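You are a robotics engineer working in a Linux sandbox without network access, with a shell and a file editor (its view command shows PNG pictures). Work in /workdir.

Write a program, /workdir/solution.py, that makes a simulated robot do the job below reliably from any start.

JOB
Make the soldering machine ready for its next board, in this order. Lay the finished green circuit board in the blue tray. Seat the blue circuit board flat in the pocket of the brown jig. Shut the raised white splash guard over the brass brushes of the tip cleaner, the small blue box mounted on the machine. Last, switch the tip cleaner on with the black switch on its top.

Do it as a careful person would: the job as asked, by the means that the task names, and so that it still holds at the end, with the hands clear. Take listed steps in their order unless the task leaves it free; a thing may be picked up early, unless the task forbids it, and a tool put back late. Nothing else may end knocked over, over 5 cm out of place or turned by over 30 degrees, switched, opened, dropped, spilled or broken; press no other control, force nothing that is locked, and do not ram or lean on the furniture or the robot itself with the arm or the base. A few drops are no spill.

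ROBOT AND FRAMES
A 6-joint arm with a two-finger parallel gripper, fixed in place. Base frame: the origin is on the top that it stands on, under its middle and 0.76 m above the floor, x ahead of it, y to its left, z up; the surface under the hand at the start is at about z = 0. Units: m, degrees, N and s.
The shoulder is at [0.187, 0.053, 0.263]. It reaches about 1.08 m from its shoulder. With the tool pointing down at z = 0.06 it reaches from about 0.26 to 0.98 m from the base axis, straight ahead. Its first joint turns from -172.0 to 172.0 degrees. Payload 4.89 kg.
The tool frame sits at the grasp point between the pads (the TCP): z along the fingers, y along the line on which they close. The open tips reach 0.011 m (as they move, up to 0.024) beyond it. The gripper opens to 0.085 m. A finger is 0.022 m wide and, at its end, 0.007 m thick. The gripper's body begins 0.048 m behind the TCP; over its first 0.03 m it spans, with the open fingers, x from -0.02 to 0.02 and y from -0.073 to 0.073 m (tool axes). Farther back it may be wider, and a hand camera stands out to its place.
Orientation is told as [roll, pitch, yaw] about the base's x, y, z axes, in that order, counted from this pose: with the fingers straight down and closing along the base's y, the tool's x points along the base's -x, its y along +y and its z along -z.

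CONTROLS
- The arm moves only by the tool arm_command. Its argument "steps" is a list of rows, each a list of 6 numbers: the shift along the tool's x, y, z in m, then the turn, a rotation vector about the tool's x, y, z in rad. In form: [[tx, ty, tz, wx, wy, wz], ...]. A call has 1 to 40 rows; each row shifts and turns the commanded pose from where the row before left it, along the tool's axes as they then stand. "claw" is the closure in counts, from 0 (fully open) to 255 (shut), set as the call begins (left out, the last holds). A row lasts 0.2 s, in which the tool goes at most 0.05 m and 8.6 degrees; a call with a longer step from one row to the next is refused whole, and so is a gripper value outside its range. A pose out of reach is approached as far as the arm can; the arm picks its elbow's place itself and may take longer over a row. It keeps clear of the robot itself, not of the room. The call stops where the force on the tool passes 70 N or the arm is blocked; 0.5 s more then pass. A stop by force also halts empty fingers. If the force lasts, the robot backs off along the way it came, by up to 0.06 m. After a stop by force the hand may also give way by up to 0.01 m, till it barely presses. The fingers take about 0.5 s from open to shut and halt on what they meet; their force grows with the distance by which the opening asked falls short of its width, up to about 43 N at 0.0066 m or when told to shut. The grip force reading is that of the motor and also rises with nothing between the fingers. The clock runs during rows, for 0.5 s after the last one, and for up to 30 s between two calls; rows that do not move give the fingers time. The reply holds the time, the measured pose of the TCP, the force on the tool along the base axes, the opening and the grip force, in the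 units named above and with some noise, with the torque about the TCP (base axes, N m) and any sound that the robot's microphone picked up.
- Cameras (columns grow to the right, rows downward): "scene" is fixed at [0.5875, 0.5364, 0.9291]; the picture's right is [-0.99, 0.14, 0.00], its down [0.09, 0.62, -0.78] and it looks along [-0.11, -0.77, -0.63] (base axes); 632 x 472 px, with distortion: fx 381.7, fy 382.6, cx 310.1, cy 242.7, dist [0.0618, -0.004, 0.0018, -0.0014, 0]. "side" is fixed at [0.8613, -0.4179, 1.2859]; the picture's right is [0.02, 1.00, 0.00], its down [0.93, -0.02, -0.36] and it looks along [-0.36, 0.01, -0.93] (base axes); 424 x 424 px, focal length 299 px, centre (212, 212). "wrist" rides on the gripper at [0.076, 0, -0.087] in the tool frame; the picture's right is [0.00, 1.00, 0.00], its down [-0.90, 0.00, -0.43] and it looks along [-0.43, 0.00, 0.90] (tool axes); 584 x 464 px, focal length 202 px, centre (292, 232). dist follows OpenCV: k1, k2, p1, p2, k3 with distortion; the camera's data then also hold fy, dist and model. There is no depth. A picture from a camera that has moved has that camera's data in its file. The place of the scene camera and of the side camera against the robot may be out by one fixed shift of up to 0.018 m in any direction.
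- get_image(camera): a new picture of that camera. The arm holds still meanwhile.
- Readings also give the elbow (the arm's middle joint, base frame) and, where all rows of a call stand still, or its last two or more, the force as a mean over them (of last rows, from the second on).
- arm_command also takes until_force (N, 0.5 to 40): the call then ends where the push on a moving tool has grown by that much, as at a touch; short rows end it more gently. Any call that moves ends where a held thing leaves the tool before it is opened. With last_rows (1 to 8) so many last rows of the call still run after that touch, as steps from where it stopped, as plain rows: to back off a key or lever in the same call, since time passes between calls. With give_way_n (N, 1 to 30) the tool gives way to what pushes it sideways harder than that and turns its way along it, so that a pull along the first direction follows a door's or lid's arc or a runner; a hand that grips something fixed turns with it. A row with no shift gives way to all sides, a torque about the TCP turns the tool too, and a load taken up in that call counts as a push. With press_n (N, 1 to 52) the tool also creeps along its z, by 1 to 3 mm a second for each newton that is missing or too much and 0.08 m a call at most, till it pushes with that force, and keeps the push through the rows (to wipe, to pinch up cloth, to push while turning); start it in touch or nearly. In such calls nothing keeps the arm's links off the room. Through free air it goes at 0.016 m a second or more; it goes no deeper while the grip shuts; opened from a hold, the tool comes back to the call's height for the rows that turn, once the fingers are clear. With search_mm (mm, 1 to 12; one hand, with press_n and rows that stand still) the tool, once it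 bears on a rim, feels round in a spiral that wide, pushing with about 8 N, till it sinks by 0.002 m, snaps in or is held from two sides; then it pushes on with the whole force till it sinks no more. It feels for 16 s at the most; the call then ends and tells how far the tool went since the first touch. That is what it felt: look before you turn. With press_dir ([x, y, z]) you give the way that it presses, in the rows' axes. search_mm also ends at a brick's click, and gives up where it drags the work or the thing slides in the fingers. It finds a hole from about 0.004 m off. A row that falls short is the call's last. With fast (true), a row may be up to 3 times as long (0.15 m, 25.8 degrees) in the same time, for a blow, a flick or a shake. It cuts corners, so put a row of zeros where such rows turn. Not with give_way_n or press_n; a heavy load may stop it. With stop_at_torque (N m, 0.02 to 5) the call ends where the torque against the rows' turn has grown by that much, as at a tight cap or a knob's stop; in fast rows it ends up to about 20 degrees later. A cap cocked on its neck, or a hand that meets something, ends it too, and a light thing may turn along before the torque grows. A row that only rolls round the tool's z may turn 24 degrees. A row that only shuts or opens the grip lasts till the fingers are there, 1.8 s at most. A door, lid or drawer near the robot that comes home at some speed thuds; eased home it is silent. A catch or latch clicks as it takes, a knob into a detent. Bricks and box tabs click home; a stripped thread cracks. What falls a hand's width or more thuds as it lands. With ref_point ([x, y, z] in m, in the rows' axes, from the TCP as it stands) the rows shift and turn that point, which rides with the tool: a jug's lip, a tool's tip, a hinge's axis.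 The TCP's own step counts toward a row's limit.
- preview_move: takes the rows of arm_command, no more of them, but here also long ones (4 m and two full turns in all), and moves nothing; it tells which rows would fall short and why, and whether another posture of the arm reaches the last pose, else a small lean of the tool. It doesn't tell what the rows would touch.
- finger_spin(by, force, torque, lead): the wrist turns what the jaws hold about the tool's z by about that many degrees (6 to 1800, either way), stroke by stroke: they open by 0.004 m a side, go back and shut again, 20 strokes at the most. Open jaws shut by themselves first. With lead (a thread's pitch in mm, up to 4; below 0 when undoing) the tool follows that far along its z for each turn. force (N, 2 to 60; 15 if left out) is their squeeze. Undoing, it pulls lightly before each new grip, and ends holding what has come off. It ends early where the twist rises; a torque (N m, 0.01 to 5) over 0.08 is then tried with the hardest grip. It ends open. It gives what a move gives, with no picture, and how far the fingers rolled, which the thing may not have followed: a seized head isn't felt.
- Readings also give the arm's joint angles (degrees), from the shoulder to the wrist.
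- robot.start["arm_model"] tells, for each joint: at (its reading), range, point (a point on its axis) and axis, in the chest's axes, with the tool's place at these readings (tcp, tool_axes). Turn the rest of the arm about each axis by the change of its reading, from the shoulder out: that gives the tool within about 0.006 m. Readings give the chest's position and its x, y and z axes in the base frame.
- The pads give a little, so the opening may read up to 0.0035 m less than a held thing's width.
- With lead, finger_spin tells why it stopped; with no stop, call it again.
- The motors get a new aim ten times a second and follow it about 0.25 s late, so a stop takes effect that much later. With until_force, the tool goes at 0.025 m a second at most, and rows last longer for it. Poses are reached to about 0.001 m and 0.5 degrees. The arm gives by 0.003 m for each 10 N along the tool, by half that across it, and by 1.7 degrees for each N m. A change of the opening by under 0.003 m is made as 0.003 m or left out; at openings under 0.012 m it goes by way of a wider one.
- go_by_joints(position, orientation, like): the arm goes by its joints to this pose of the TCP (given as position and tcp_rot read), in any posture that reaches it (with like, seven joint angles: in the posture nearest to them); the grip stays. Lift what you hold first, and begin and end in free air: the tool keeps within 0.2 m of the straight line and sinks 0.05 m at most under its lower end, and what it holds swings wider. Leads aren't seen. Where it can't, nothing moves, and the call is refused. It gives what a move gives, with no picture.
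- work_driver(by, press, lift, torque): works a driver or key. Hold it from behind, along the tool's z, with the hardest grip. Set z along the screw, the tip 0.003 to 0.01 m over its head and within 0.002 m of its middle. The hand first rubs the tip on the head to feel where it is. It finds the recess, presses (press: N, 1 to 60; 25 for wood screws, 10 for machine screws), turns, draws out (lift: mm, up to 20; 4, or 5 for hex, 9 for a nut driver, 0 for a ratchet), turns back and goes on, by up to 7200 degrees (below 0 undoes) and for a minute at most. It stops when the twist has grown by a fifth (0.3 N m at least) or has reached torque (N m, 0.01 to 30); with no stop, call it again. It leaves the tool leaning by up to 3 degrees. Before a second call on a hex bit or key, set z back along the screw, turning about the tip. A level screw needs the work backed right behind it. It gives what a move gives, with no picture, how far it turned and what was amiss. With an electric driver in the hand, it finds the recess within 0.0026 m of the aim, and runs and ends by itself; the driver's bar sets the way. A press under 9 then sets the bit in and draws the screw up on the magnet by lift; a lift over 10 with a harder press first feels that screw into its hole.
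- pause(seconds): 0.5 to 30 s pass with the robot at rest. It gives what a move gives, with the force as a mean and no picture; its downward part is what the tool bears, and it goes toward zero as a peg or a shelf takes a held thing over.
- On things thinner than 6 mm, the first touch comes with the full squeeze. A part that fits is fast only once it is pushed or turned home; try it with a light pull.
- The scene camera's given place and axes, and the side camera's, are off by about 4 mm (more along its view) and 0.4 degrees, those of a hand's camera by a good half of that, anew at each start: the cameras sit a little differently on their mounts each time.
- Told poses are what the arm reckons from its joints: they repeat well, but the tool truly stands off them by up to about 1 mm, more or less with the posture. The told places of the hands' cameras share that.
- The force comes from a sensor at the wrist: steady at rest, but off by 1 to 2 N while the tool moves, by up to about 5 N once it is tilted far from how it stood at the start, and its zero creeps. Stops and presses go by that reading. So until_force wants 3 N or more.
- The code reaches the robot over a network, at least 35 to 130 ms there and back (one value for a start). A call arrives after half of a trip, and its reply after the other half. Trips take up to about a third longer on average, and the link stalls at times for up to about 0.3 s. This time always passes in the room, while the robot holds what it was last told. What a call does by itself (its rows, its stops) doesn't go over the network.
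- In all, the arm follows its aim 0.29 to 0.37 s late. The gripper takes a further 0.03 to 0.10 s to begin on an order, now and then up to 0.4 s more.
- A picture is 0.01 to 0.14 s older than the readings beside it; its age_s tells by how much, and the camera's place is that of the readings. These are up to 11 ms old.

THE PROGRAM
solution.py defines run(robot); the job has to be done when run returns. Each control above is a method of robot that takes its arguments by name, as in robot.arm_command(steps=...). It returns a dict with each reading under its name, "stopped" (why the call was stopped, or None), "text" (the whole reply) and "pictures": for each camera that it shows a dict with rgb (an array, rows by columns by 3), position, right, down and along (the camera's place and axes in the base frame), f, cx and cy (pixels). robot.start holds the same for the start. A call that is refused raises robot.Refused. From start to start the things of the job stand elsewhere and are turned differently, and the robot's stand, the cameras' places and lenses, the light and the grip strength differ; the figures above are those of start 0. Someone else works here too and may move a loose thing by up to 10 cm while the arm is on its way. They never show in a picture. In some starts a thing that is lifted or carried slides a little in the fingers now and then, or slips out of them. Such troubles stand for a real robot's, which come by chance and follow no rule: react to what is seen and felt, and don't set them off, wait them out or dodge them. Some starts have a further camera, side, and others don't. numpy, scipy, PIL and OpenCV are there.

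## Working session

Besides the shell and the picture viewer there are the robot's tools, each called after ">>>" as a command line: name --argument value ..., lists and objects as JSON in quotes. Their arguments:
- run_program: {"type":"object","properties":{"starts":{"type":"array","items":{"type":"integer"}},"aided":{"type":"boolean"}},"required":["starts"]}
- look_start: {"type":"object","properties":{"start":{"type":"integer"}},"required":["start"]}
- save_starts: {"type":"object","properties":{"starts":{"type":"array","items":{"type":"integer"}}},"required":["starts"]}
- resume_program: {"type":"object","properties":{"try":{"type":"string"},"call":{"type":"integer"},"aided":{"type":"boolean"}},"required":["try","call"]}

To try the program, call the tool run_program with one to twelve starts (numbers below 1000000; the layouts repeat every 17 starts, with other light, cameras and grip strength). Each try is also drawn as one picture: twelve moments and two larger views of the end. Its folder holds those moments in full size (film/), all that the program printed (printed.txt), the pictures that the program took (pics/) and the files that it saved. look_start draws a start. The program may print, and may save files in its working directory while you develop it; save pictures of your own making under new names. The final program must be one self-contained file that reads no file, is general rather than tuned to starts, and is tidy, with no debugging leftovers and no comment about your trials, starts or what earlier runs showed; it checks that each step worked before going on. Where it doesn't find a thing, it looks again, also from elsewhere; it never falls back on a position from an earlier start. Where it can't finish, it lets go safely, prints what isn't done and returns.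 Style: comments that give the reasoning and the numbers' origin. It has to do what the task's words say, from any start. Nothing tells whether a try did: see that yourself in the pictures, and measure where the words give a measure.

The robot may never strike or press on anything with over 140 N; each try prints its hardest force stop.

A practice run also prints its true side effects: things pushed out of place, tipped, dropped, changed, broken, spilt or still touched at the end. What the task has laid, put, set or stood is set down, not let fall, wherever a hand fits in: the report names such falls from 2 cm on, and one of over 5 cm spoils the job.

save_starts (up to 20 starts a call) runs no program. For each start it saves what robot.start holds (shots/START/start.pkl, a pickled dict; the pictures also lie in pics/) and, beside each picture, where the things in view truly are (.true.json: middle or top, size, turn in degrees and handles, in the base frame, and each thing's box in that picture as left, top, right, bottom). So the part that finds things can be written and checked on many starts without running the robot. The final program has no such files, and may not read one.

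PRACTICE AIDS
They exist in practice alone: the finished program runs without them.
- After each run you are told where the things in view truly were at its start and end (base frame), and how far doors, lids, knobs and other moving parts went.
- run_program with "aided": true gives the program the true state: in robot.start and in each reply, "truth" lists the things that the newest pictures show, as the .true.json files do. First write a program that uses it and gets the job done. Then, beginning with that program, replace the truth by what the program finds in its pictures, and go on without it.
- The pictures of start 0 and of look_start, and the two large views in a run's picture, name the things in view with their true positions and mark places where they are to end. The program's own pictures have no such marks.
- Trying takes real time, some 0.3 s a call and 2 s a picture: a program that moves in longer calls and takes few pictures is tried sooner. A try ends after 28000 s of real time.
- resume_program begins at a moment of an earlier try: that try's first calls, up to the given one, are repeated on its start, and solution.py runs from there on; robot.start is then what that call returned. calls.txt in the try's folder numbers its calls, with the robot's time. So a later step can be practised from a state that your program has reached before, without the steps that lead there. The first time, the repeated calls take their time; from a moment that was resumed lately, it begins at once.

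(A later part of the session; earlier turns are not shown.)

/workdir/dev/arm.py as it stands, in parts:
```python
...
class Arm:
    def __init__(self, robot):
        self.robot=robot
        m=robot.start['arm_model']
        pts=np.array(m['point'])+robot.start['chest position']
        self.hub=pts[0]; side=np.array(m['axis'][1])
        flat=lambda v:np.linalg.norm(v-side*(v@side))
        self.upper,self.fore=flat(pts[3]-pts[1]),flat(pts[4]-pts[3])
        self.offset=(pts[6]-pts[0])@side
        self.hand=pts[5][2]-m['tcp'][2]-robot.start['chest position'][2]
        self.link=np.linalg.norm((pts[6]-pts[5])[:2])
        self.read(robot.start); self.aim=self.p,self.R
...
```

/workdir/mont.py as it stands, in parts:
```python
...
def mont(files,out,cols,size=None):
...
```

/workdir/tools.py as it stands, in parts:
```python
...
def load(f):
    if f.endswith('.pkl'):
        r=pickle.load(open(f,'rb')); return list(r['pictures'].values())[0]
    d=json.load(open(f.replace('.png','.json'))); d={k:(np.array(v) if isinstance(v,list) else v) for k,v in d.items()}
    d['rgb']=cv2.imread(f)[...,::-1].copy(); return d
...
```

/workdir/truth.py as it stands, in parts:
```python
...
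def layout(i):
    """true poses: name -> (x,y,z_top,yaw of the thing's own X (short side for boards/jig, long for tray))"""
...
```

View /workdir/v/a.png

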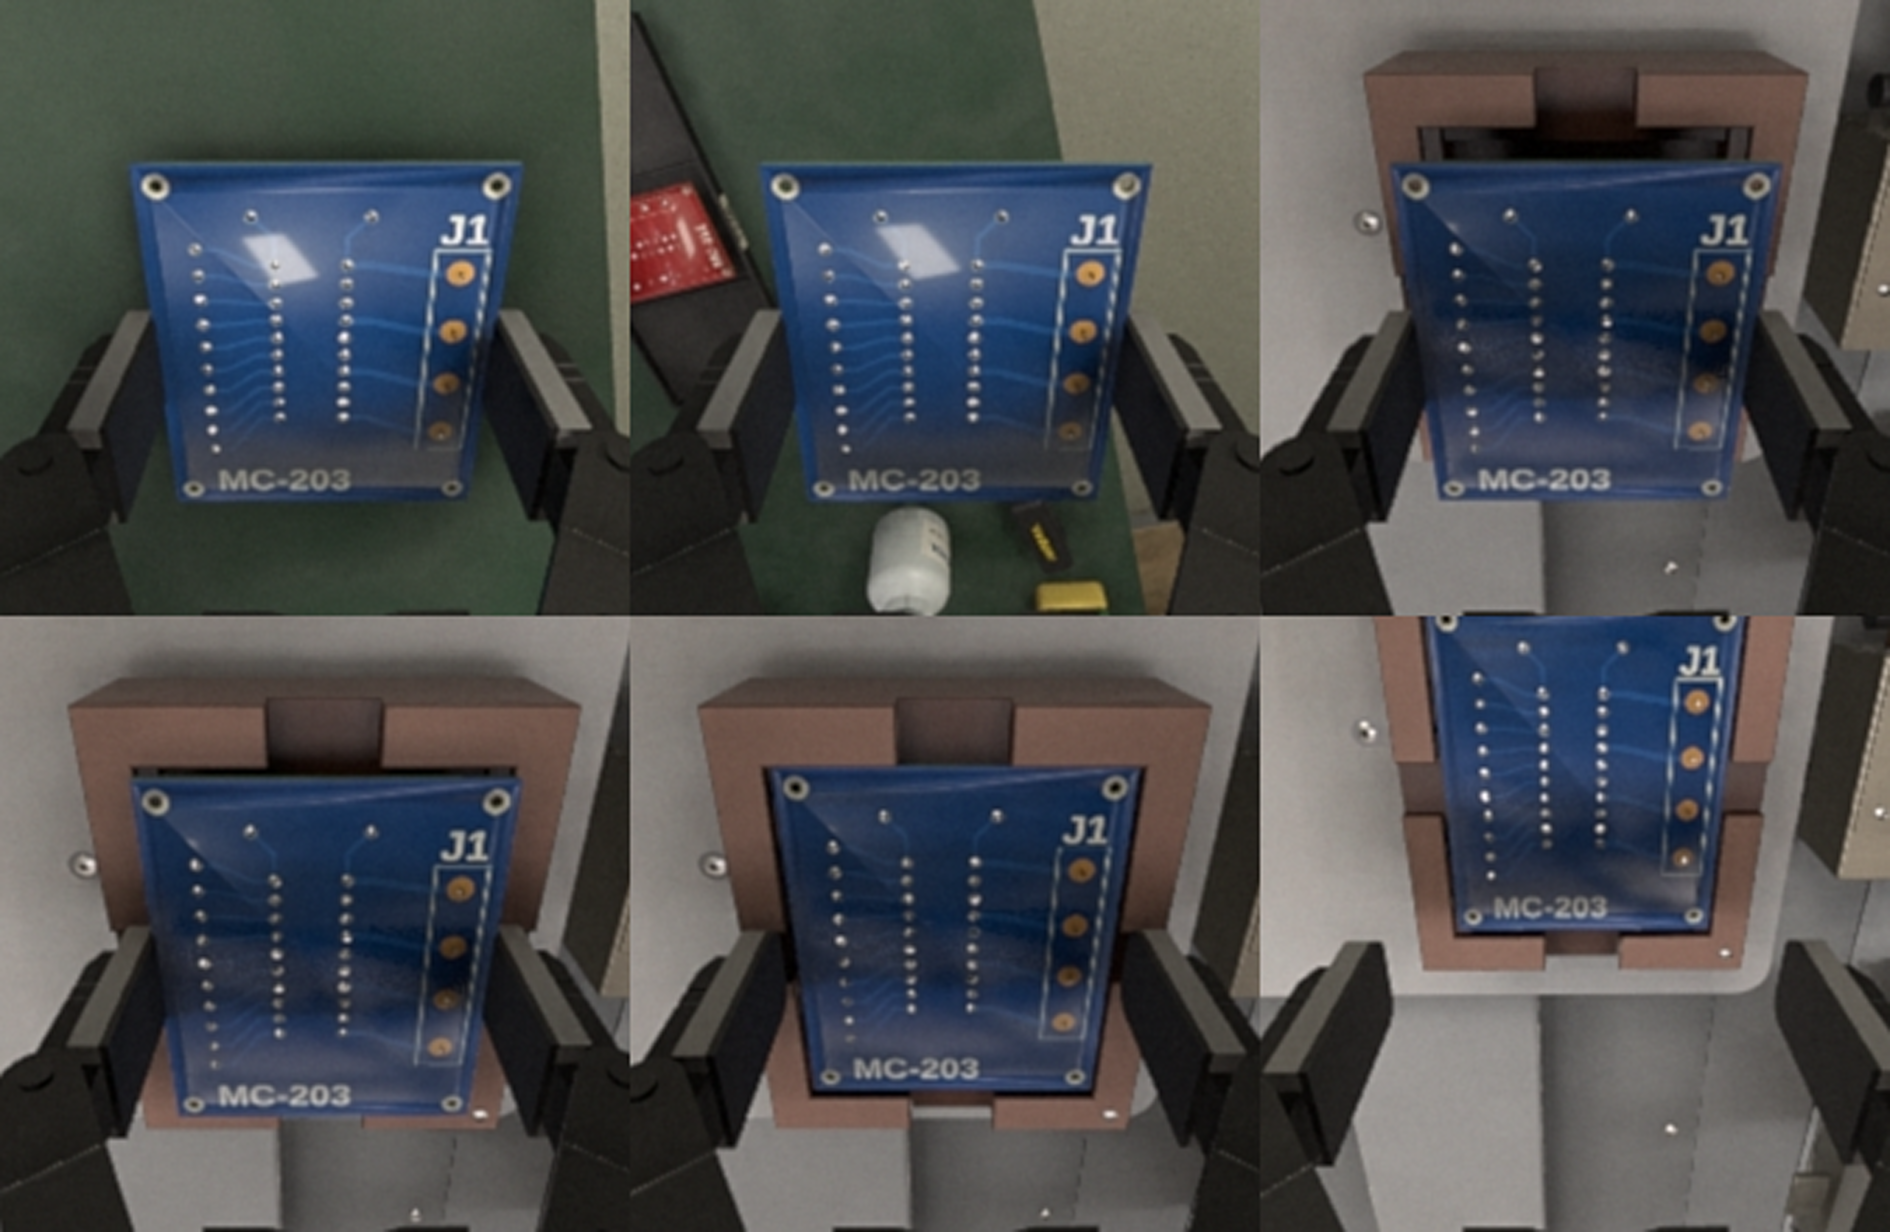

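```bash
cd /workdir; mkdir -p src; cat > src/a_head.py <<'E'
"""Make the soldering machine ready for its next board.

The fixed cameras tell roughly where things are. The wrist camera then measures
each thing just before it is handled, by fitting its outline to the picture, and
checks the result afterwards. Heights that matter are felt with the fingertips.

A pose is a pair (position, rotation matrix) in the base frame; lengths are in
metres, angles in radians. The machine's own axes are X to its side, toward the
tip cleaner, and Y toward its front.
"""
from collections import namedtuple

import cv2
import numpy as np
from scipy.optimize import least_squares
from scipy.spatial.transform import Rotation

UP = np.array([0.0, 0.0, 1.0])
DOWN = np.diag([-1.0, 1.0, -1.0])  # the tool's axes at roll = pitch = yaw = 0
DEG = np.pi / 180


class Trouble(Exception):
    """A step that cannot be finished."""


# ---------------------------------------------------------------- geometry

def turn(vector):
    return Rotation.from_rotvec(vector).as_matrix()


def turn_of(matrix):
    return Rotation.from_matrix(matrix).as_rotvec()


def wrap(angle, period=2 * np.pi):
    return (angle + period / 2) % period - period / 2


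def heading(axes):
    return np.arctan2(axes[1, 0], axes[0, 0])


def slant(axes):
    """How far a thing's z axis is from upright."""
    return np.arccos(np.clip(axes[2, 2], -1, 1))


def to_base(pose, points):
    return pose[0] + np.asarray(points, float) @ pose[1].T


def to_own(pose, points):
    return (np.asarray(points, float) - pose[0]) @ pose[1]


def ramp(value, low, high):
    return np.clip((value - low) / (high - low), 0, 1)


def rectangle(x, y):
    """Corners, anticlockwise from above, for these half sizes."""
    return np.array([(x, y, 0), (-x, y, 0), (-x, -y, 0), (x, -y, 0)], float)

E
cat > src/b_things.py <<'E'

# ---------------------------------------------------------------- the things
# Sizes and heights are those of the equipment, measured in wrist pictures.

def jig_walls():
    """The jig's top: four L-shaped walls round a 74.4 x 90.2 mm pocket."""
    wall = np.array([(0.0472, 0.0567, 0), (0.0113, 0.0567, 0), (0.0113, 0.0451, 0),
                     (0.0372, 0.0451, 0), (0.0372, 0.0074, 0), (0.0472, 0.0074, 0)])
    return [(wall * (x, y, 1))[::x * y] for x in (1, -1) for y in (1, -1)]


# Colours are told by a = log(R/G) and b = log(B/G), with grey at (0, 0). Each
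# ramp lies in the gap between the thing's colour and that of its surroundings.
def greenness(a, b):
    return ramp(-(a + b) / 2, 0.20, 0.34)  # the board has 0.35 to 0.8, the bench mat 0.13


def blueness(a, b):
    # Paint has 0.3 to 0.8; the second term drops the robot's paler, greener caps.
    return ramp(b - a / 2, 0.12, 0.30) * ramp(b + 0.5 * a, 0.0, 0.08)


def brownness(a, b):
    # The jig has a = 0.1 to 0.3 and b near 0; red things lie higher in a, brass lower in b.
    return ramp(a, 0.04, 0.12) * ramp(a, 0.65, 0.45) * ramp(abs(b + 0.2 * a), 0.20, 0.10)


# half: half sizes of the top; faces: its polygons; height: where it is expected;
# tint: the mix of R, G and B in which it stands out from what lies round it.
Thing = namedtuple("Thing", "name half faces height colour tint")
BOARD_HALF = (0.036, 0.044)
GREEN = Thing("green board", BOARD_HALF, [rectangle(*BOARD_HALF)], 0.190, greenness, (-0.6, 1, -0.4))
BLUE = Thing("blue board", BOARD_HALF, [rectangle(*BOARD_HALF)], 0.010, blueness, (-0.5, -0.5, 1))
TRAY = Thing("blue tray", (0.140, 0.056), [rectangle(0.140, 0.056)], 0.012, blueness, (-0.5, -0.5, 1))
JIG = Thing("jig", (0.0472, 0.0567), jig_walls(), 0.212, brownness, (1, -1, 0))
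CLEANER = Thing("tip cleaner", (0.0394, 0.0474), [rectangle(0.0394, 0.0474)], 0.252, blueness, (-0.5, -0.5, 1))

E
cat > src/c_vision.py <<'E'

# ---------------------------------------------------------------- pictures

def log_ratios(rgb):
    logs = np.log(rgb + 8)  # the 8 keeps the grain of dark pixels from looking like colour
    return logs[..., [0, 2]] - logs[..., 1:2]


def colour_cast(picture):
    """The log ratios of grey, from the bright and dull pixels (walls, machine, floor)."""
    rgb = picture["rgb"].astype(np.float32)
    ratios, light = log_ratios(rgb), rgb.mean(2)
    grey = (light > np.percentile(light, 60)) & (rgb.max(2) < 247) & (abs(ratios).max(2) < 0.3)
    return np.median(ratios[grey], 0) if grey.any() else np.zeros(2, np.float32)


class View:
    """A picture with its camera."""

    def __init__(self, picture, cast, mount=None, hidden=()):
        self.picture = picture
        self.rgb = cv2.GaussianBlur(picture["rgb"].astype(np.float32), (0, 0), 0.7)
        self.ratios = log_ratios(self.rgb) - cast
        self.place = np.array(picture["position"], float)
        self.axes = turn(turn_of(np.array([picture[k] for k in ("right", "down", "along")], float).T))
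        self.mount = np.zeros(7) if mount is None else mount
        self.clear = np.zeros(self.rgb.shape[:2], np.float32)
        self.clear[3:-3, 3:-3] = 1
        for polygon in hidden:
            self.hide(polygon)

    def hide(self, pixels):
        """Mark a polygon of the picture, with a margin, as blocked."""
        polygon = [np.round(pixels).astype(np.int32)]
        cv2.fillPoly(self.clear, polygon, 0)
        cv2.polylines(self.clear, polygon, True, 0, 5)

    def project(self, points, mount=None):
        """Pixels of base points. mount: the camera's shift (3), turn (3) and zoom against its data."""
        mount = self.mount if mount is None else mount
        seen = ((points - self.place) @ self.axes - mount[:3]) @ turn(mount[3:6])
        depth = np.maximum(seen[..., 2], 1e-3)
        x, y = np.clip(seen[..., 0] / depth, -2, 2), np.clip(seen[..., 1] / depth, -2, 2)
        k1, k2, p1, p2, k3 = self.picture.get("dist", [0] * 5)
        r = x * x + y * y
        gain = 1 + r * (k1 + r * (k2 + r * k3))
        x, y = x * gain + 2 * p1 * x * y + p2 * (r + 2 * x * x), y * gain + 2 * p2 * x * y + p1 * (r + 2 * y * y)
        f = np.array([self.picture["f"], self.picture.get("fy", self.picture["f"])]) * (1 + mount[6])
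        return np.stack([x, y], -1) * f + (self.picture["cx"] - 0.5, self.picture["cy"] - 0.5)

    @staticmethod
    def sample(image, pixels):
        grid = pixels.reshape(len(pixels), -1, 2).astype(np.float32)
        values = cv2.remap(image, grid, None, cv2.INTER_LINEAR)
        return values.reshape(pixels.shape[:-1] + image.shape[2:])

    def coloured(self, thing):
        return thing.colour(self.ratios[..., 0], self.ratios[..., 1]).astype(np.float32) * self.clear


def search(view, thing, middle, reach, cell, height, count=1):
    """The best places for the thing's top at this height, as (score, pose).

    The picture is redrawn as a map of that plane. A place scores by how much of the
    thing's rectangle has its colour, less the same for a band round it: 1 at best.
    """
    steps = np.arange(-reach, reach + cell / 2, cell)
    x, y = np.meshgrid(middle[0] + steps, middle[1] + steps)
    plane = np.dstack([x, y, np.full_like(x, height)])
    colour = view.sample(view.coloured(thing), view.project(plane))
    band = 0.016
    size = np.arange(-int((np.hypot(*thing.half) + 1.5 * band) / cell), 1) * cell
    u, v = np.meshgrid(*[np.r_[size, -size[-2::-1]]] * 2)
    yaws = np.arange(0, np.pi, max(2 * cell / np.hypot(*thing.half), 3 * DEG))
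    scores = []
    for yaw in yaws:
        c, s = np.cos(yaw), np.sin(yaw)
        out = np.maximum(abs(c * u + s * v) - thing.half[0], abs(c * v - s * u) - thing.half[1])
        inner = ramp(out, cell / 2, -cell / 2)
        outer = ramp(out, band + cell, band) - inner
        kernel = inner / inner.sum() - outer / outer.sum()
        scores.append(cv2.filter2D(colour, -1, kernel.astype(np.float32), borderType=cv2.BORDER_CONSTANT))
    best, which = np.max(scores, 0), np.argmax(scores, 0)
    found = []
    for _ in range(count):
        at = np.unravel_index(best.argmax(), best.shape)
        found.append((best[at], (plane[at], turn(yaws[which[at]] * UP))))
        best = np.where(np.hypot(x - x[at], y - y[at]) < 2 * min(thing.half), -1, best)
    return found


def edge_points(view, thing, pose, reach, by_tint):
    """Look across the thing's outline, every 3 pixels, for the picture's edge.

    Gives the outline's points (own frame), the edge pixels, the outward normals and
    whether an edge was found within reach pixels; hidden points are left out.
    """
    points, ahead = [], []
    for face in thing.faces:
        for start, end in zip(face, np.roll(face, -1, 0)):
            length = np.linalg.norm(np.diff(view.project(to_base(pose, [start, end])), axis=0))
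            if length > 6:  # the last 2.5 pixels at a corner are blurred by the next side
                share = np.linspace(2.5 / length, 1 - 2.5 / length, int(length / 3))[:, None]
                points.append(start + share * (end - start))
                ahead.append(points[-1] + 0.01 * (end - start))
    if not points:
        return np.zeros((0, 3)), np.zeros((0, 2)), np.zeros((0, 2)), np.zeros(0, bool)
    points = np.vstack(points)
    pixels = view.project(to_base(pose, points))
    along = view.project(to_base(pose, np.vstack(ahead))) - pixels
    along /= np.linalg.norm(along, axis=1, keepdims=True) + 1e-9
    normals = along[:, ::-1] * (-1, 1)
    steps = np.arange(-reach - 0.5, reach + 0.6, 0.25)
    lines = pixels[:, None] + steps[:, None] * normals[:, None]
    profile = sum(view.sample(view.rgb, lines + k * along[:, None]) for k in (-1, 0, 1)) / 3
    fall, steps = profile[:, :-4] - profile[:, 4:], steps[2:-2]
    strength = fall @ thing.tint if by_tint else np.linalg.norm(fall, axis=2)
    top, peak = strength.max(1, keepdims=True), strength.argmax(1)
    weight = np.maximum(strength - 0.6 * top, 0) * (abs(steps - steps[peak, None]) < 1.6)
    offset = weight @ steps / (weight.sum(1) + 1e-9)
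    found = (peak > 0) & (peak < len(steps) - 1) & (top[:, 0] > 2)  # grey levels a pixel
    shown = view.sample(view.clear, pixels) > 0.99
    return points[shown], (pixels + offset[:, None] * normals)[shown], normals[shown], found[shown]


# How far a fit may stray from its guess for the cost of one edge point: x, y, z, roll, pitch, yaw.
LEVEL = np.array([0.05, 0.05, 0.02, 1e-5, 1e-5, 1])
LEVEL_AT_HEIGHT = np.array([0.05, 0.05, 1e-6, 1e-5, 1e-5, 1])
ANY_WAY = np.array([0.05, 0.05, 0.02, 0.2, 0.2, 1])
# The same for the wrist camera's mount: a few mm, a third of a degree, 1 % of zoom.
MOUNT_PLAY = np.array([0.003] * 3 + [0.005] * 3 + [0.01])

Fit = namedtuple("Fit", "pose match mount")


def fit(views, thing, pose, play, reaches=(8, 4, 2), find_mount=False):
    """Move the outline from a guessed pose on to the edges in these views.

    The colour's edges lead it in from reaches pixels away; the sharper edges of all
    channels settle it. match is the share of the visible outline that lies on an edge.
    """
    def unpack(x):
        return (pose[0] + x[:3], turn(x[3:6]) @ pose[1]), x[6:] if find_mount else None

    def misses(x, edges):
        moved, mount = unpack(x)
        return np.concatenate([((view.project(to_base(moved, points[found]), mount) - pixels[found])
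                                * normals[found]).sum(1)
                               for view, (points, pixels, normals, found) in zip(views, edges)])

    play = np.r_[play, MOUNT_PLAY] if find_mount else play
    x = np.r_[np.zeros(6), views[0].mount][:len(play)]
    for reach, by_tint in [(r, True) for r in reaches] + [(1.5, False)] * 2:
        edges = [edge_points(view, thing, unpack(x)[0], reach, by_tint) for view in views]
        if sum(e[3].sum() for e in edges) < 20:
            return Fit(pose, 0.0, views[0].mount)
        x = play * least_squares(lambda z: np.r_[misses(z * play, edges), 0.3 * z], x / play,
                                 loss="cauchy", f_scale=max(0.3, reach / 6), max_nfev=30).x
        if find_mount:
            for view in views:
                view.mount = x[6:]
    match = (abs(misses(x, edges)) < 0.6).sum() / sum(len(e[0]) for e in edges)
    return Fit(unpack(x)[0], match, views[0].mount)

E
cat src/a_head.py src/b_things.py src/c_vision.py > vis.py
cat > t_coarse.py <<'E'
from vis import *; from truth import *; import time,sys
TH={'green':GREEN,'blue':BLUE,'tray':TRAY,'jig':JIG,'cleaner':CLEANER}
t0=time.time()
for i in range(int(sys.argv[1]),int(sys.argv[2])):
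    s=pickle.load(open(f'shots/{i}/start.pkl','rb')); L=layout(i); line=f'{i:2d} '
    V={cn:View(c,colour_cast(c)) for cn,c in s['pictures'].items()}
    for n,th in TH.items():
        line+=f'| {n[0]} '
        for cn,v in V.items():
            F=search(v,th,(0.5,0),1.0,.006,th.height,4)
            good=[f for f in F if np.linalg.norm(f[1][0][:2]-L[n][:2])<.04]; bad=[f for f in F if np.linalg.norm(f[1][0][:2]-L[n][:2])>=.04]
            line+=(f'{good[0][0]*100:2.0f}' if good else '--')+f'/{bad[0][0]*100:2.0f} '
    print(line)
print(time.time()-t0)
E
python t_coarse.py 0 57
```

```text
 0 | g 64/43 78/39 84/ 2 | b 86/49 59/57 87/51 | t 86/42 94/44 80/47 | j --/71 71/25 81/25 | c 69/71 70/72 68/68 
 1 | g 85/41 74/33 87/71 | b 84/51 83/52 87/54 | t 74/48 81/68 88/42 | j 79/70 47/38 83/26 | c 68/70 --/74 79/71 
 2 | g 64/13 85/43 85/73 | b 90/54 88/50 88/55 | t 84/77 90/56 87/52 | j --/68 74/21 82/23 | c 68/71 69/74 68/71 
 3 | g 84/ 5 47/37 80/73 | b 86/50 86/51 86/57 | t 83/47 84/45 85/49 | j 68/17 --/39 85/26 | c 63/71 --/73 68/69 
 4 | g 87/ 4 87/19 86/72 | b 86/52 76/52 89/58 | t 82/53 89/41 87/42 | j 77/43 66/20 75/22 | c 72/72 --/71 70/68 
 5 | g 74/ 6 83/10 86/41 | b 85/49 85/50 89/59 | t 76/42 93/44 91/47 | j 69/20 56/22 84/19 | c 58/70 --/68 69/71 
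 6 | g 86/44 --/ 7 80/ 9 | b 87/69 88/51 85/53 | t 83/39 86/54 86/49 | j 70/20 71/14 82/27 | c 80/71 67/73 68/70 
 7 | g 78/43 74/ 3 82/ 5 | b 86/49 --/48 87/55 | t 81/41 75/36 84/46 | j 69/31 70/26 84/25 | c 65/73 --/70 70/71 
 8 | g 56/32 86/11 85/ 8 | b 88/48 48/52 85/52 | t 81/43 91/43 88/47 | j 68/23 56/20 86/20 | c 68/71 --/67 68/70 
 9 | g 90/43 80/ 9 84/19 | b 88/54 86/53 87/59 | t 88/44 85/52 85/46 | j 79/22 65/20 83/21 | c 75/72 66/72 76/70 
10 | g 70/ 4 74/12 82/37 | b 86/52 86/61 86/57 | t 79/51 86/41 72/49 | j 57/11 40/32 81/21 | c 59/70 --/70 70/69 
11 | g 72/ 5 82/21 79/17 | b 86/53 85/59 85/59 | t 89/45 83/41 85/46 | j 61/21 73/15 87/25 | c 59/70 69/72 77/69 
12 | g 85/48 77/ 7 87/43 | b 85/54 86/50 87/63 | t 84/39 85/56 86/44 | j 69/24 76/21 85/27 | c 81/71 39/72 72/70 
13 | g 62/39 70/21 83/71 | b 85/50 84/52 82/55 | t 79/72 90/51 84/51 | j --/70 61/20 83/25 | c 67/70 64/74 68/69 
14 | g 64/ 5 83/22 84/38 | b 88/49 84/55 83/55 | t 83/47 90/51 84/52 | j 64/16 63/19 86/20 | c 59/69 66/70 85/69 
15 | g 85/ 4 85/32 82/72 | b 87/62 85/51 88/56 | t 75/50 87/51 81/52 | j 76/63 64/16 81/25 | c 73/71 67/72 67/70 
16 | g 87/42 84/38 86/43 | b 84/55 84/50 89/55 | t 70/43 90/44 82/52 | j 74/34 74/29 82/21 | c 71/70 39/71 68/71 
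17 | g 81/10 75/38 85/71 | b 84/51 83/65 88/56 | t 75/48 84/41 86/44 | j 75/48 70/30 78/24 | c 69/71 70/72 67/70 
18 | g 66/41 81/41 83/71 | b 88/51 84/53 89/55 | t 83/87 90/54 87/49 | j 68/26 77/16 84/23 | c 67/70 70/69 68/71 
19 | g 84/40 68/17 82/71 | b 84/52 84/54 87/55 | t 79/44 85/68 87/55 | j 84/25 58/26 77/24 | c 78/72 --/69 67/69 
20 | g 78/ 6 73/22 87/ 4 | b 86/49 86/54 87/58 | t 84/61 88/44 87/45 | j --/63 66/21 84/23 | c 62/71 --/74 81/70 
21 | g 88/41 80/41 82/53 | b 85/51 83/68 85/55 | t 78/41 84/40 81/44 | j 80/28 71/34 85/23 | c 76/71 65/72 74/66 
22 | g 80/ 2 82/38 85/74 | b 83/52 85/54 86/58 | t 83/50 83/41 70/45 | j 73/60 74/38 85/23 | c 70/71 68/72 70/71 
23 | g 86/52 62/22 82/43 | b 85/51 87/51 87/57 | t 81/47 84/55 87/50 | j 67/18 70/26 77/22 | c 62/70 68/74 68/71 
24 | g 75/35 78/37 85/37 | b 88/49 83/50 88/56 | t 85/44 75/35 87/49 | j --/65 80/29 80/20 | c 65/70 --/75 68/70 
25 | g 71/ 5 78/18 83/71 | b 85/70 83/61 88/57 | t 85/45 90/43 89/46 | j 56/16 68/23 84/19 | c 58/73 71/73 69/71 
26 | g 86/47 80/40 83/41 | b 88/51 88/67 89/60 | t 82/43 89/60 87/49 | j 81/22 80/18 79/22 | c 78/72 68/73 72/70 
27 | g 72/ 2 80/41 84/42 | b 85/56 82/54 85/57 | t 72/61 89/58 86/41 | j 66/49 72/16 87/24 | c 69/70 --/72 83/70 
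28 | g 86/ 3 78/33 82/12 | b 86/50 84/81 84/62 | t 83/40 60/42 86/42 | j 74/18 --/70 85/24 | c 75/72 --/77 78/72 
29 | g 88/41 72/ 4 83/71 | b 85/51 86/50 86/54 | t 83/39 86/49 85/53 | j 75/21 67/13 77/20 | c 77/71 66/73 67/70 
30 | g 63/ 7 77/47 86/40 | b 87/49 81/51 84/58 | t 79/44 85/54 85/42 | j 66/16 74/25 74/28 | c 57/68 69/74 81/71 
31 | g 82/ 2 79/18 78/71 | b 87/51 80/52 84/58 | t 82/43 90/62 84/51 | j 73/53 73/15 81/25 | c 76/71 60/71 67/70 
32 | g 75/ 8 82/20 87/40 | b 87/50 88/51 88/59 | t 75/58 90/57 88/52 | j 65/42 75/17 76/16 | c --/69 68/73 71/71 
33 | g 62/44 86/14 83/73 | b 88/50 --/50 86/58 | t 84/39 93/43 89/49 | j 71/32 52/20 84/23 | c 66/70 --/69 69/69 
34 | g 80/69 80/16 83/73 | b 87/49 44/67 87/55 | t 85/41 93/44 85/43 | j 70/22 66/20 85/27 | c 66/71 69/70 77/70 
35 | g 81/38 --/40 81/42 | b 83/50 88/54 87/57 | t 80/52 86/50 85/51 | j 81/60 --/34 79/20 | c 80/70 --/74 70/71 
36 | g 64/ 3 78/46 79/31 | b 87/53 80/51 89/58 | t 79/50 85/52 84/54 | j 61/18 69/18 78/20 | c 60/69 66/69 --/71 
37 | g 83/ 4 80/21 89/ 8 | b 86/50 86/51 84/56 | t 81/44 90/60 86/44 | j 66/16 66/18 86/26 | c 59/71 70/72 84/70 
38 | g 86/40 77/38 80/73 | b 81/56 88/52 87/63 | t 79/42 90/40 65/49 | j 79/39 73/27 81/27 | c 74/71 63/72 68/62 
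39 | g 70/41 84/ 6 83/ 3 | b 85/72 84/50 87/57 | t 89/42 89/55 83/43 | j 67/20 71/24 85/25 | c 68/71 70/72 77/69 
40 | g 83/41 81/ 5 82/67 | b 82/74 86/50 86/52 | t 77/47 81/68 84/46 | j 84/43 --/19 84/16 | c 77/69 66/75 68/71 
41 | g 81/ 2 79/44 82/42 | b 84/59 35/59 87/57 | t 74/61 93/44 89/45 | j 70/47 71/22 85/26 | c 73/71 67/74 72/69 
42 | g 86/ 2 78/38 83/74 | b 88/54 84/52 87/58 | t 77/41 87/39 87/47 | j 69/15 73/40 84/26 | c 68/70 62/75 69/68 
43 | g 76/ 2 81/31 81/38 | b 87/53 89/75 87/58 | t 84/51 90/60 85/48 | j --/58 78/19 82/18 | c 57/73 67/74 71/69 
44 | g 67/ 5 79/20 83/38 | b 86/51 88/50 87/58 | t 79/46 89/67 77/51 | j 65/17 53/17 84/22 | c 58/68 72/73 71/69 
45 | g 82/35 84/13 81/42 | b 88/77 --/50 86/56 | t 77/41 87/53 87/42 | j 71/19 68/26 88/25 | c 69/70 75/72 84/71 
46 | g 73/54 75/ 6 86/73 | b 88/50 86/55 86/57 | t 84/44 83/66 86/41 | j 66/20 71/16 85/24 | c 63/68 67/74 87/71 
47 | g 86/ 2 77/20 83/41 | b 87/53 82/50 85/54 | t 78/43 89/55 84/45 | j 73/52 67/17 85/27 | c 71/72 68/73 72/69 
48 | g 87/40 80/19 84/36 | b 84/70 85/51 87/55 | t 74/49 89/60 85/47 | j 75/42 67/16 79/20 | c 72/68 69/72 69/71 
49 | g 87/41 67/14 83/18 | b 85/55 87/51 87/56 | t 81/43 87/65 89/41 | j 76/25 --/33 85/23 | c 72/71 67/74 83/69 
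50 | g 87/54 75/39 85/69 | b --/86 85/50 85/56 | t 70/41 87/44 85/41 | j 71/21 78/34 84/25 | c 71/69 --/66 82/70 
51 | g 82/39 72/38 88/40 | b 83/52 86/50 88/60 | t 77/56 91/43 87/49 | j 82/18 --/63 80/20 | c 81/70 --/71 72/70 
52 | g 70/ 3 81/18 84/25 | b 88/53 88/50 86/53 | t 82/50 83/65 86/40 | j 58/14 --/32 85/21 | c 58/71 68/74 79/70 
53 | g 85/ 9 82/13 82/73 | b 87/53 84/52 88/56 | t 85/40 83/63 86/54 | j 76/18 44/32 80/24 | c 75/71 68/75 68/69 
54 | g 82/ 7 64/17 80/72 | b 86/50 87/60 83/53 | t 78/73 89/44 84/54 | j 65/22 65/19 78/28 | c 67/69 --/74 69/69 
55 | g 65/ 4 79/14 87/39 | b 87/70 78/63 86/58 | t 81/43 86/38 89/43 | j --/62 70/27 85/24 | c 61/69 68/75 84/70 
56 | g 46/ 7 79/ 2 84/71 | b 85/49 61/54 88/57 | t 81/42 76/50 87/48 | j 65/30 71/28 83/29 | c 65/70 70/68 69/70 
130.23742079734802
```

```bash
cd /workdir; python - <<'E'
import pickle,numpy as np
from scipy.spatial.transform import Rotation as Rot
S=set()
for i in range(57):
    s=pickle.load(open(f'shots/{i}/start.pkl','rb')); c=s['pictures']['wrist']
    R=Rot.from_euler('xyz',s['tcp_rot'],degrees=True).as_matrix()@np.diag([-1,1,-1.])
    S.add((c['f'],c['rgb'].shape,tuple(np.round(R.T@(np.array(c['position'])-s['position']),3)+0),tuple(np.round(R.T@c['along'],2)+0),'dist' in c, tuple(s['chest position'])))
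for x in S: print(x)
E
cat > t_mask.py <<'E'
from vis import *; from tools import load, mont
CT=np.array([[0,1,0],[-.9032,0,-.4292],[-.4292,0,.9032]]).T
def toolpose(c):
    C=np.array([c['right'],c['down'],c['along']]).T; R=turn(turn_of(C@CT.T)); return np.array(c['position'])-R@[.076,0,-.087],R
def hand(width):
    tip=np.interp(width,[0,.04,.072,.085],[.024,.022,.0153,.0108]); w=width/2
    parts=[]
    for s in (1,-1):
        parts.append([(x,s*y,z) for x in (-.011,.011) for y,z in ((w,tip),(w+.008,tip),(w+.016,tip-.03),(w,tip-.04))])
        parts.append([(x,s*y,z) for x in (-.014,.019) for y,z in ((w,tip-.036),(w+.02,tip-.036),(.075,-.062),(.075,-.08),(.006,-.08))])
    parts.append([(x,y,z) for x in (-.02,.032) for y in (-.04,.04) for z in (-.066,-.08)])
    return parts
if __name__=='__main__':
  ims=[]
  for f,w in [('003_start12/g0',.085),('003_start12/g255',0),('005_start0/j1',.072),('008_start1/w6',0),('002_start0/a0',.085),('005_start0/b1',.082)]:
    c=load(f'runs/{f}.pkl'); v=View(c,0); P=toolpose(c)
    for part in hand(w): v.hide(cv2.convexHull(np.float32(v.project(to_base(P,part))))[:,0])
    im=c['rgb'][...,::-1].copy(); im[...,2]=np.where(v.clear>0,im[...,2],120); ims.append(im)
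  mont(ims,'v/a.png',3)
E
python t_mask.py
```

```text
(201.7, (464, 584, 3), (np.float64(0.075), np.float64(0.001), np.float64(-0.087)), (np.float64(-0.43), np.float64(0.0), np.float64(0.9)), False, (0.0001, 0.0, 0.263))
(201.7, (464, 584, 3), (np.float64(0.075), np.float64(0.002), np.float64(-0.087)), (np.float64(-0.43), np.float64(0.0), np.float64(0.9)), False, (-0.0002, -0.0001, 0.263))
(201.7, (464, 584, 3), (np.float64(0.076), np.float64(-0.002), np.float64(-0.087)), (np.float64(-0.43), np.float64(0.0), np.float64(0.9)), False, (0.0001, -0.0001, 0.2629))
(201.7, (464, 584, 3), (np.float64(0.078), np.float64(0.001), np.float64(-0.087)), (np.float64(-0.43), np.float64(0.0), np.float64(0.9)), False, (0.0001, -0.0, 0.263))
(201.7, (464, 584, 3), (np.float64(0.074), np.float64(-0.002), np.float64(-0.087)), (np.float64(-0.43), np.float64(0.0), np.float64(0.9)), False, (0.0001, 0.0, 0.2629))
(201.7, (464, 584, 3), (np.float64(0.076), np.float64(0.002), np.float64(-0.087)), (np.float64(-0.43), np.float64(0.0), np.float64(0.9)), False, (0.0001, -0.0, 0.263))
(201.7, (464, 584, 3), (np.float64(0.076), np.float64(-0.002), np.float64(-0.087)), (np.float64(-0.43), np.float64(0.0), np.float64(0.9)), False, (-0.0001, -0.0, 0.2631))
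(201.7, (464, 584, 3), (np.float64(0.078), np.float64(0.0), np.float64(-0.087)), (np.float64(-0.43), np.float64(0.0), np.float64(0.9)), False, (-0.0001, -0.0001, 0.2632))
(201.7, (464, 584, 3), (np.float64(0.078), np.float64(0.0), np.float64(-0.087)), (np.float64(-0.43), np.float64(0.0), np.float64(0.9)), False, (-0.0001, -0.0, 0.2628))
(201.7, (464, 584, 3), (np.float64(0.075), np.float64(-0.002), np.float64(-0.087)), (np.float64(-0.43), np.float64(0.0), np.float64(0.9)), False, (0.0, -0.0, 0.263))
(201.7, (464, 584, 3), (np.float64(0.076), np.float64(0.002), np.float64(-0.087)), (np.float64(-0.43), np.float64(0.0), np.float64(0.9)), False, (-0.0002, 0.0001, 0.263))
(201.7, (464, 584, 3), (np.float64(0.074), np.float64(-0.001), np.float64(-0.087)), (np.float64(-0.43), np.float64(0.0), np.float64(0.9)), False, (-0.0001, 0.0001, 0.2629))
(201.7, (464, 584, 3), (np.float64(0.074), np.float64(0.001), np.float64(-0.087)), (np.float64(-0.43), np.float64(0.0), np.float64(0.9)), False, (0.0, 0.0002, 0.2631))
(201.7, (464, 584, 3), (np.float64(0.074), np.float64(-0.001), np.float64(-0.087)), (np.float64(-0.43), np.float64(0.0), np.float64(0.9)), False, (0.0002, 0.0002, 0.2629))
(201.7, (464, 584, 3), (np.float64(0.077), np.float64(-0.002), np.float64(-0.087)), (np.float64(-0.43), np.float64(0.0), np.float64(0.9)), False, (0.0001, 0.0, 0.263))
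(201.7, (464, 584, 3), (np.float64(0.075), np.float64(0.001), np.float64(-0.087)), (np.float64(-0.43), np.float64(0.0), np.float64(0.9)), False, (-0.0, -0.0, 0.2631))
(201.7, (464, 584, 3), (np.float64(0.075), np.float64(0.001), np.float64(-0.087)), (np.float64(-0.43), np.float64(0.0), np.float64(0.9)), False, (0.0002, -0.0, 0.2628))
(201.7, (464, 584, 3), (np.float64(0.074), np.float64(-0.001), np.float64(-0.087)), (np.float64(-0.43), np.float64(0.0), np.float64(0.9)), False, (-0.0, 0.0001, 0.2628))
(201.7, (464, 584, 3), (np.float64(0.074), np.float64(0.001), np.float64(-0.087)), (np.float64(-0.43), np.float64(0.0), np.float64(0.9)), False, (-0.0001, 0.0001, 0.2628))
(201.7, (464, 584, 3), (np.float64(0.074), np.float64(0.001), np.float64(-0.087)), (np.float64(-0.43), np.float64(0.0), np.float64(0.9)), False, (-0.0, -0.0002, 0.263))
(201.7, (464, 584, 3), (np.float64(0.075), np.float64(0.002), np.float64(-0.087)), (np.float64(-0.43), np.float64(0.0), np.float64(0.9)), False, (0.0, 0.0, 0.263))
(201.7, (464, 584, 3), (np.float64(0.077), np.float64(0.002), np.float64(-0.087)), (np.float64(-0.43), np.float64(0.0), np.float64(0.9)), False, (-0.0001, 0.0, 0.2629))
(201.7, (464, 584, 3), (np.float64(0.075), np.float64(-0.002), np.float64(-0.087)), (np.float64(-0.43), np.float64(0.0), np.float64(0.9)), False, (-0.0, 0.0, 0.2631))
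(201.7, (464, 584, 3), (np.float64(0.077), np.float64(-0.002), np.float64(-0.087)), (np.float64(-0.43), np.float64(0.0), np.float64(0.9)), False, (-0.0001, 0.0001, 0.263))
(201.7, (464, 584, 3), (np.float64(0.077), np.float64(-0.002), np.float64(-0.087)), (np.float64(-0.43), np.float64(0.0), np.float64(0.9)), False, (-0.0, -0.0, 0.263))
(201.7, (464, 584, 3), (np.float64(0.074), np.float64(-0.001), np.float64(-0.087)), (np.float64(-0.43), np.float64(0.0), np.float64(0.9)), False, (-0.0, 0.0001, 0.2632))
(201.7, (464, 584, 3), (np.float64(0.074), np.float64(0.001), np.float64(-0.087)), (np.float64(-0.43), np.float64(0.0), np.float64(0.9)), False, (0.0001, 0.0, 0.2631))
(201.7, (464, 584, 3), (np.float64(0.076), np.float64(0.002), np.float64(-0.087)), (np.float64(-0.43), np.float64(0.0), np.float64(0.9)), False, (-0.0001, 0.0001, 0.2629))
(201.7, (464, 584, 3), (np.float64(0.076), np.float64(-0.002), np.float64(-0.088)), (np.float64(-0.43), np.float64(0.0), np.float64(0.9)), False, (0.0002, -0.0002, 0.2631))
(201.7, (464, 584, 3), (np.float64(0.078), np.float64(0.0), np.float64(-0.087)), (np.float64(-0.43), np.float64(0.0), np.float64(0.9)), False, (-0.0, -0.0001, 0.2629))
(201.7, (464, 584, 3), (np.float64(0.074), np.float64(0.0), np.float64(-0.087)), (np.float64(-0.43), np.float64(0.0), np.float64(0.9)), False, (0.0, 0.0002, 0.2629))
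(201.7, (464, 584, 3), (np.float64(0.076), np.float64(0.002), np.float64(-0.087)), (np.float64(-0.43), np.float64(0.0), np.float64(0.9)), False, (0.0003, -0.0, 0.2631))
(201.7, (464, 584, 3), (np.float64(0.076), np.float64(-0.002), np.float64(-0.087)), (np.float64(-0.43), np.float64(0.0), np.float64(0.9)), False, (-0.0001, 0.0001, 0.2631))
(201.7, (464, 584, 3), (np.float64(0.074), np.float64(-0.001), np.float64(-0.087)), (np.float64(-0.43), np.float64(0.0), np.float64(0.9)), False, (0.0001, -0.0001, 0.2632))
(201.7, (464, 584, 3), (np.float64(0.078), np.float64(0.0), np.float64(-0.087)), (np.float64(-0.43), np.float64(0.0), np.float64(0.9)), False, (0.0001, 0.0, 0.263))
(201.7, (464, 584, 3), (np.float64(0.075), np.float64(0.001), np.float64(-0.087)), (np.float64(-0.43), np.float64(0.0), np.float64(0.9)), False, (0.0, -0.0001, 0.2628))
(201.7, (464, 584, 3), (np.float64(0.078), np.float64(0.0), np.float64(-0.087)), (np.float64(-0.43), np.float64(0.0), np.float64(0.9)), False, (-0.0001, 0.0, 0.263))
(201.7, (464, 584, 3), (np.float64(0.077), np.float64(0.0), np.float64(-0.087)), (np.float64(-0.43), np.float64(0.0), np.float64(0.9)), False, (0.0001, -0.0001, 0.2629))
(201.7, (464, 584, 3), (np.float64(0.074), np.float64(0.0), np.float64(-0.087)), (np.float64(-0.43), np.float64(0.0), np.float64(0.9)), False, (0.0001, 0.0, 0.2629))
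(201.7, (464, 584, 3), (np.float64(0.074), np.float64(-0.001), np.float64(-0.087)), (np.float64(-0.43), np.float64(0.0), np.float64(0.9)), False, (0.0002, 0.0, 0.263))
(201.7, (464, 584, 3), (np.float64(0.075), np.float64(-0.002), np.float64(-0.087)), (np.float64(-0.43), np.float64(0.0), np.float64(0.9)), False, (0.0001, 0.0, 0.2628))
(201.7, (464, 584, 3), (np.float64(0.076), np.float64(-0.002), np.float64(-0.087)), (np.float64(-0.43), np.float64(0.0), np.float64(0.9)), False, (0.0001, -0.0002, 0.2629))
(201.7, (464, 584, 3), (np.float64(0.074), np.float64(0.0), np.float64(-0.087)), (np.float64(-0.43), np.float64(0.0), np.float64(0.9)), False, (-0.0002, 0.0001, 0.2629))
(201.7, (464, 584, 3), (np.float64(0.073), np.float64(0.001), np.float64(-0.087)), (np.float64(-0.43), np.float64(0.0), np.float64(0.9)), False, (-0.0001, -0.0, 0.2629))
(201.7, (464, 584, 3), (np.float64(0.077), np.float64(-0.002), np.float64(-0.087)), (np.float64(-0.43), np.float64(0.0), np.float64(0.9)), False, (-0.0002, -0.0002, 0.263))
(201.7, (464, 584, 3), (np.float64(0.075), np.float64(0.002), np.float64(-0.087)), (np.float64(-0.43), np.float64(0.0), np.float64(0.9)), False, (0.0001, -0.0001, 0.263))
(201.7, (464, 584, 3), (np.float64(0.075), np.float64(-0.002), np.float64(-0.087)), (np.float64(-0.43), np.float64(0.0), np.float64(0.9)), False, (0.0001, -0.0001, 0.2631))
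(201.7, (464, 584, 3), (np.float64(0.076), np.float64(-0.002), np.float64(-0.087)), (np.float64(-0.43), np.float64(0.0), np.float64(0.9)), False, (-0.0, 0.0001, 0.2631))
(201.7, (464, 584, 3), (np.float64(0.075), np.float64(-0.002), np.float64(-0.087)), (np.float64(-0.43), np.float64(0.0), np.float64(0.9)), False, (-0.0001, -0.0001, 0.2631))
(201.7, (464, 584, 3), (np.float64(0.078), np.float64(-0.001), np.float64(-0.087)), (np.float64(-0.43), np.float64(0.0), np.float64(0.9)), False, (0.0001, -0.0001, 0.2632))
(201.7, (464, 584, 3), (np.float64(0.077), np.float64(0.001), np.float64(-0.087)), (np.float64(-0.43), np.float64(0.0), np.float64(0.9)), False, (0.0, 0.0, 0.263))
(201.7, (464, 584, 3), (np.float64(0.074), np.float64(-0.001), np.float64(-0.087)), (np.float64(-0.43), np.float64(0.0), np.float64(0.9)), False, (-0.0001, -0.0, 0.2629))
(201.7, (464, 584, 3), (np.float64(0.075), np.float64(0.001), np.float64(-0.087)), (np.float64(-0.43), np.float64(0.0), np.float64(0.9)), False, (0.0, -0.0001, 0.2629))
(201.7, (464, 584, 3), (np.float64(0.077), np.float64(0.001), np.float64(-0.087)), (np.float64(-0.43), np.float64(0.0), np.float64(0.9)), False, (-0.0001, 0.0001, 0.263))
(201.7, (464, 584, 3), (np.float64(0.077), np.float64(0.001), np.float64(-0.087)), (np.float64(-0.43), np.float64(0.0), np.float64(0.9)), False, (-0.0001, 0.0001, 0.2632))
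(201.7, (464, 584, 3), (np.float64(0.076), np.float64(-0.002), np.float64(-0.087)), (np.float64(-0.43), np.float64(0.0), np.float64(0.9)), False, (0.0, 0.0002, 0.2631))
```

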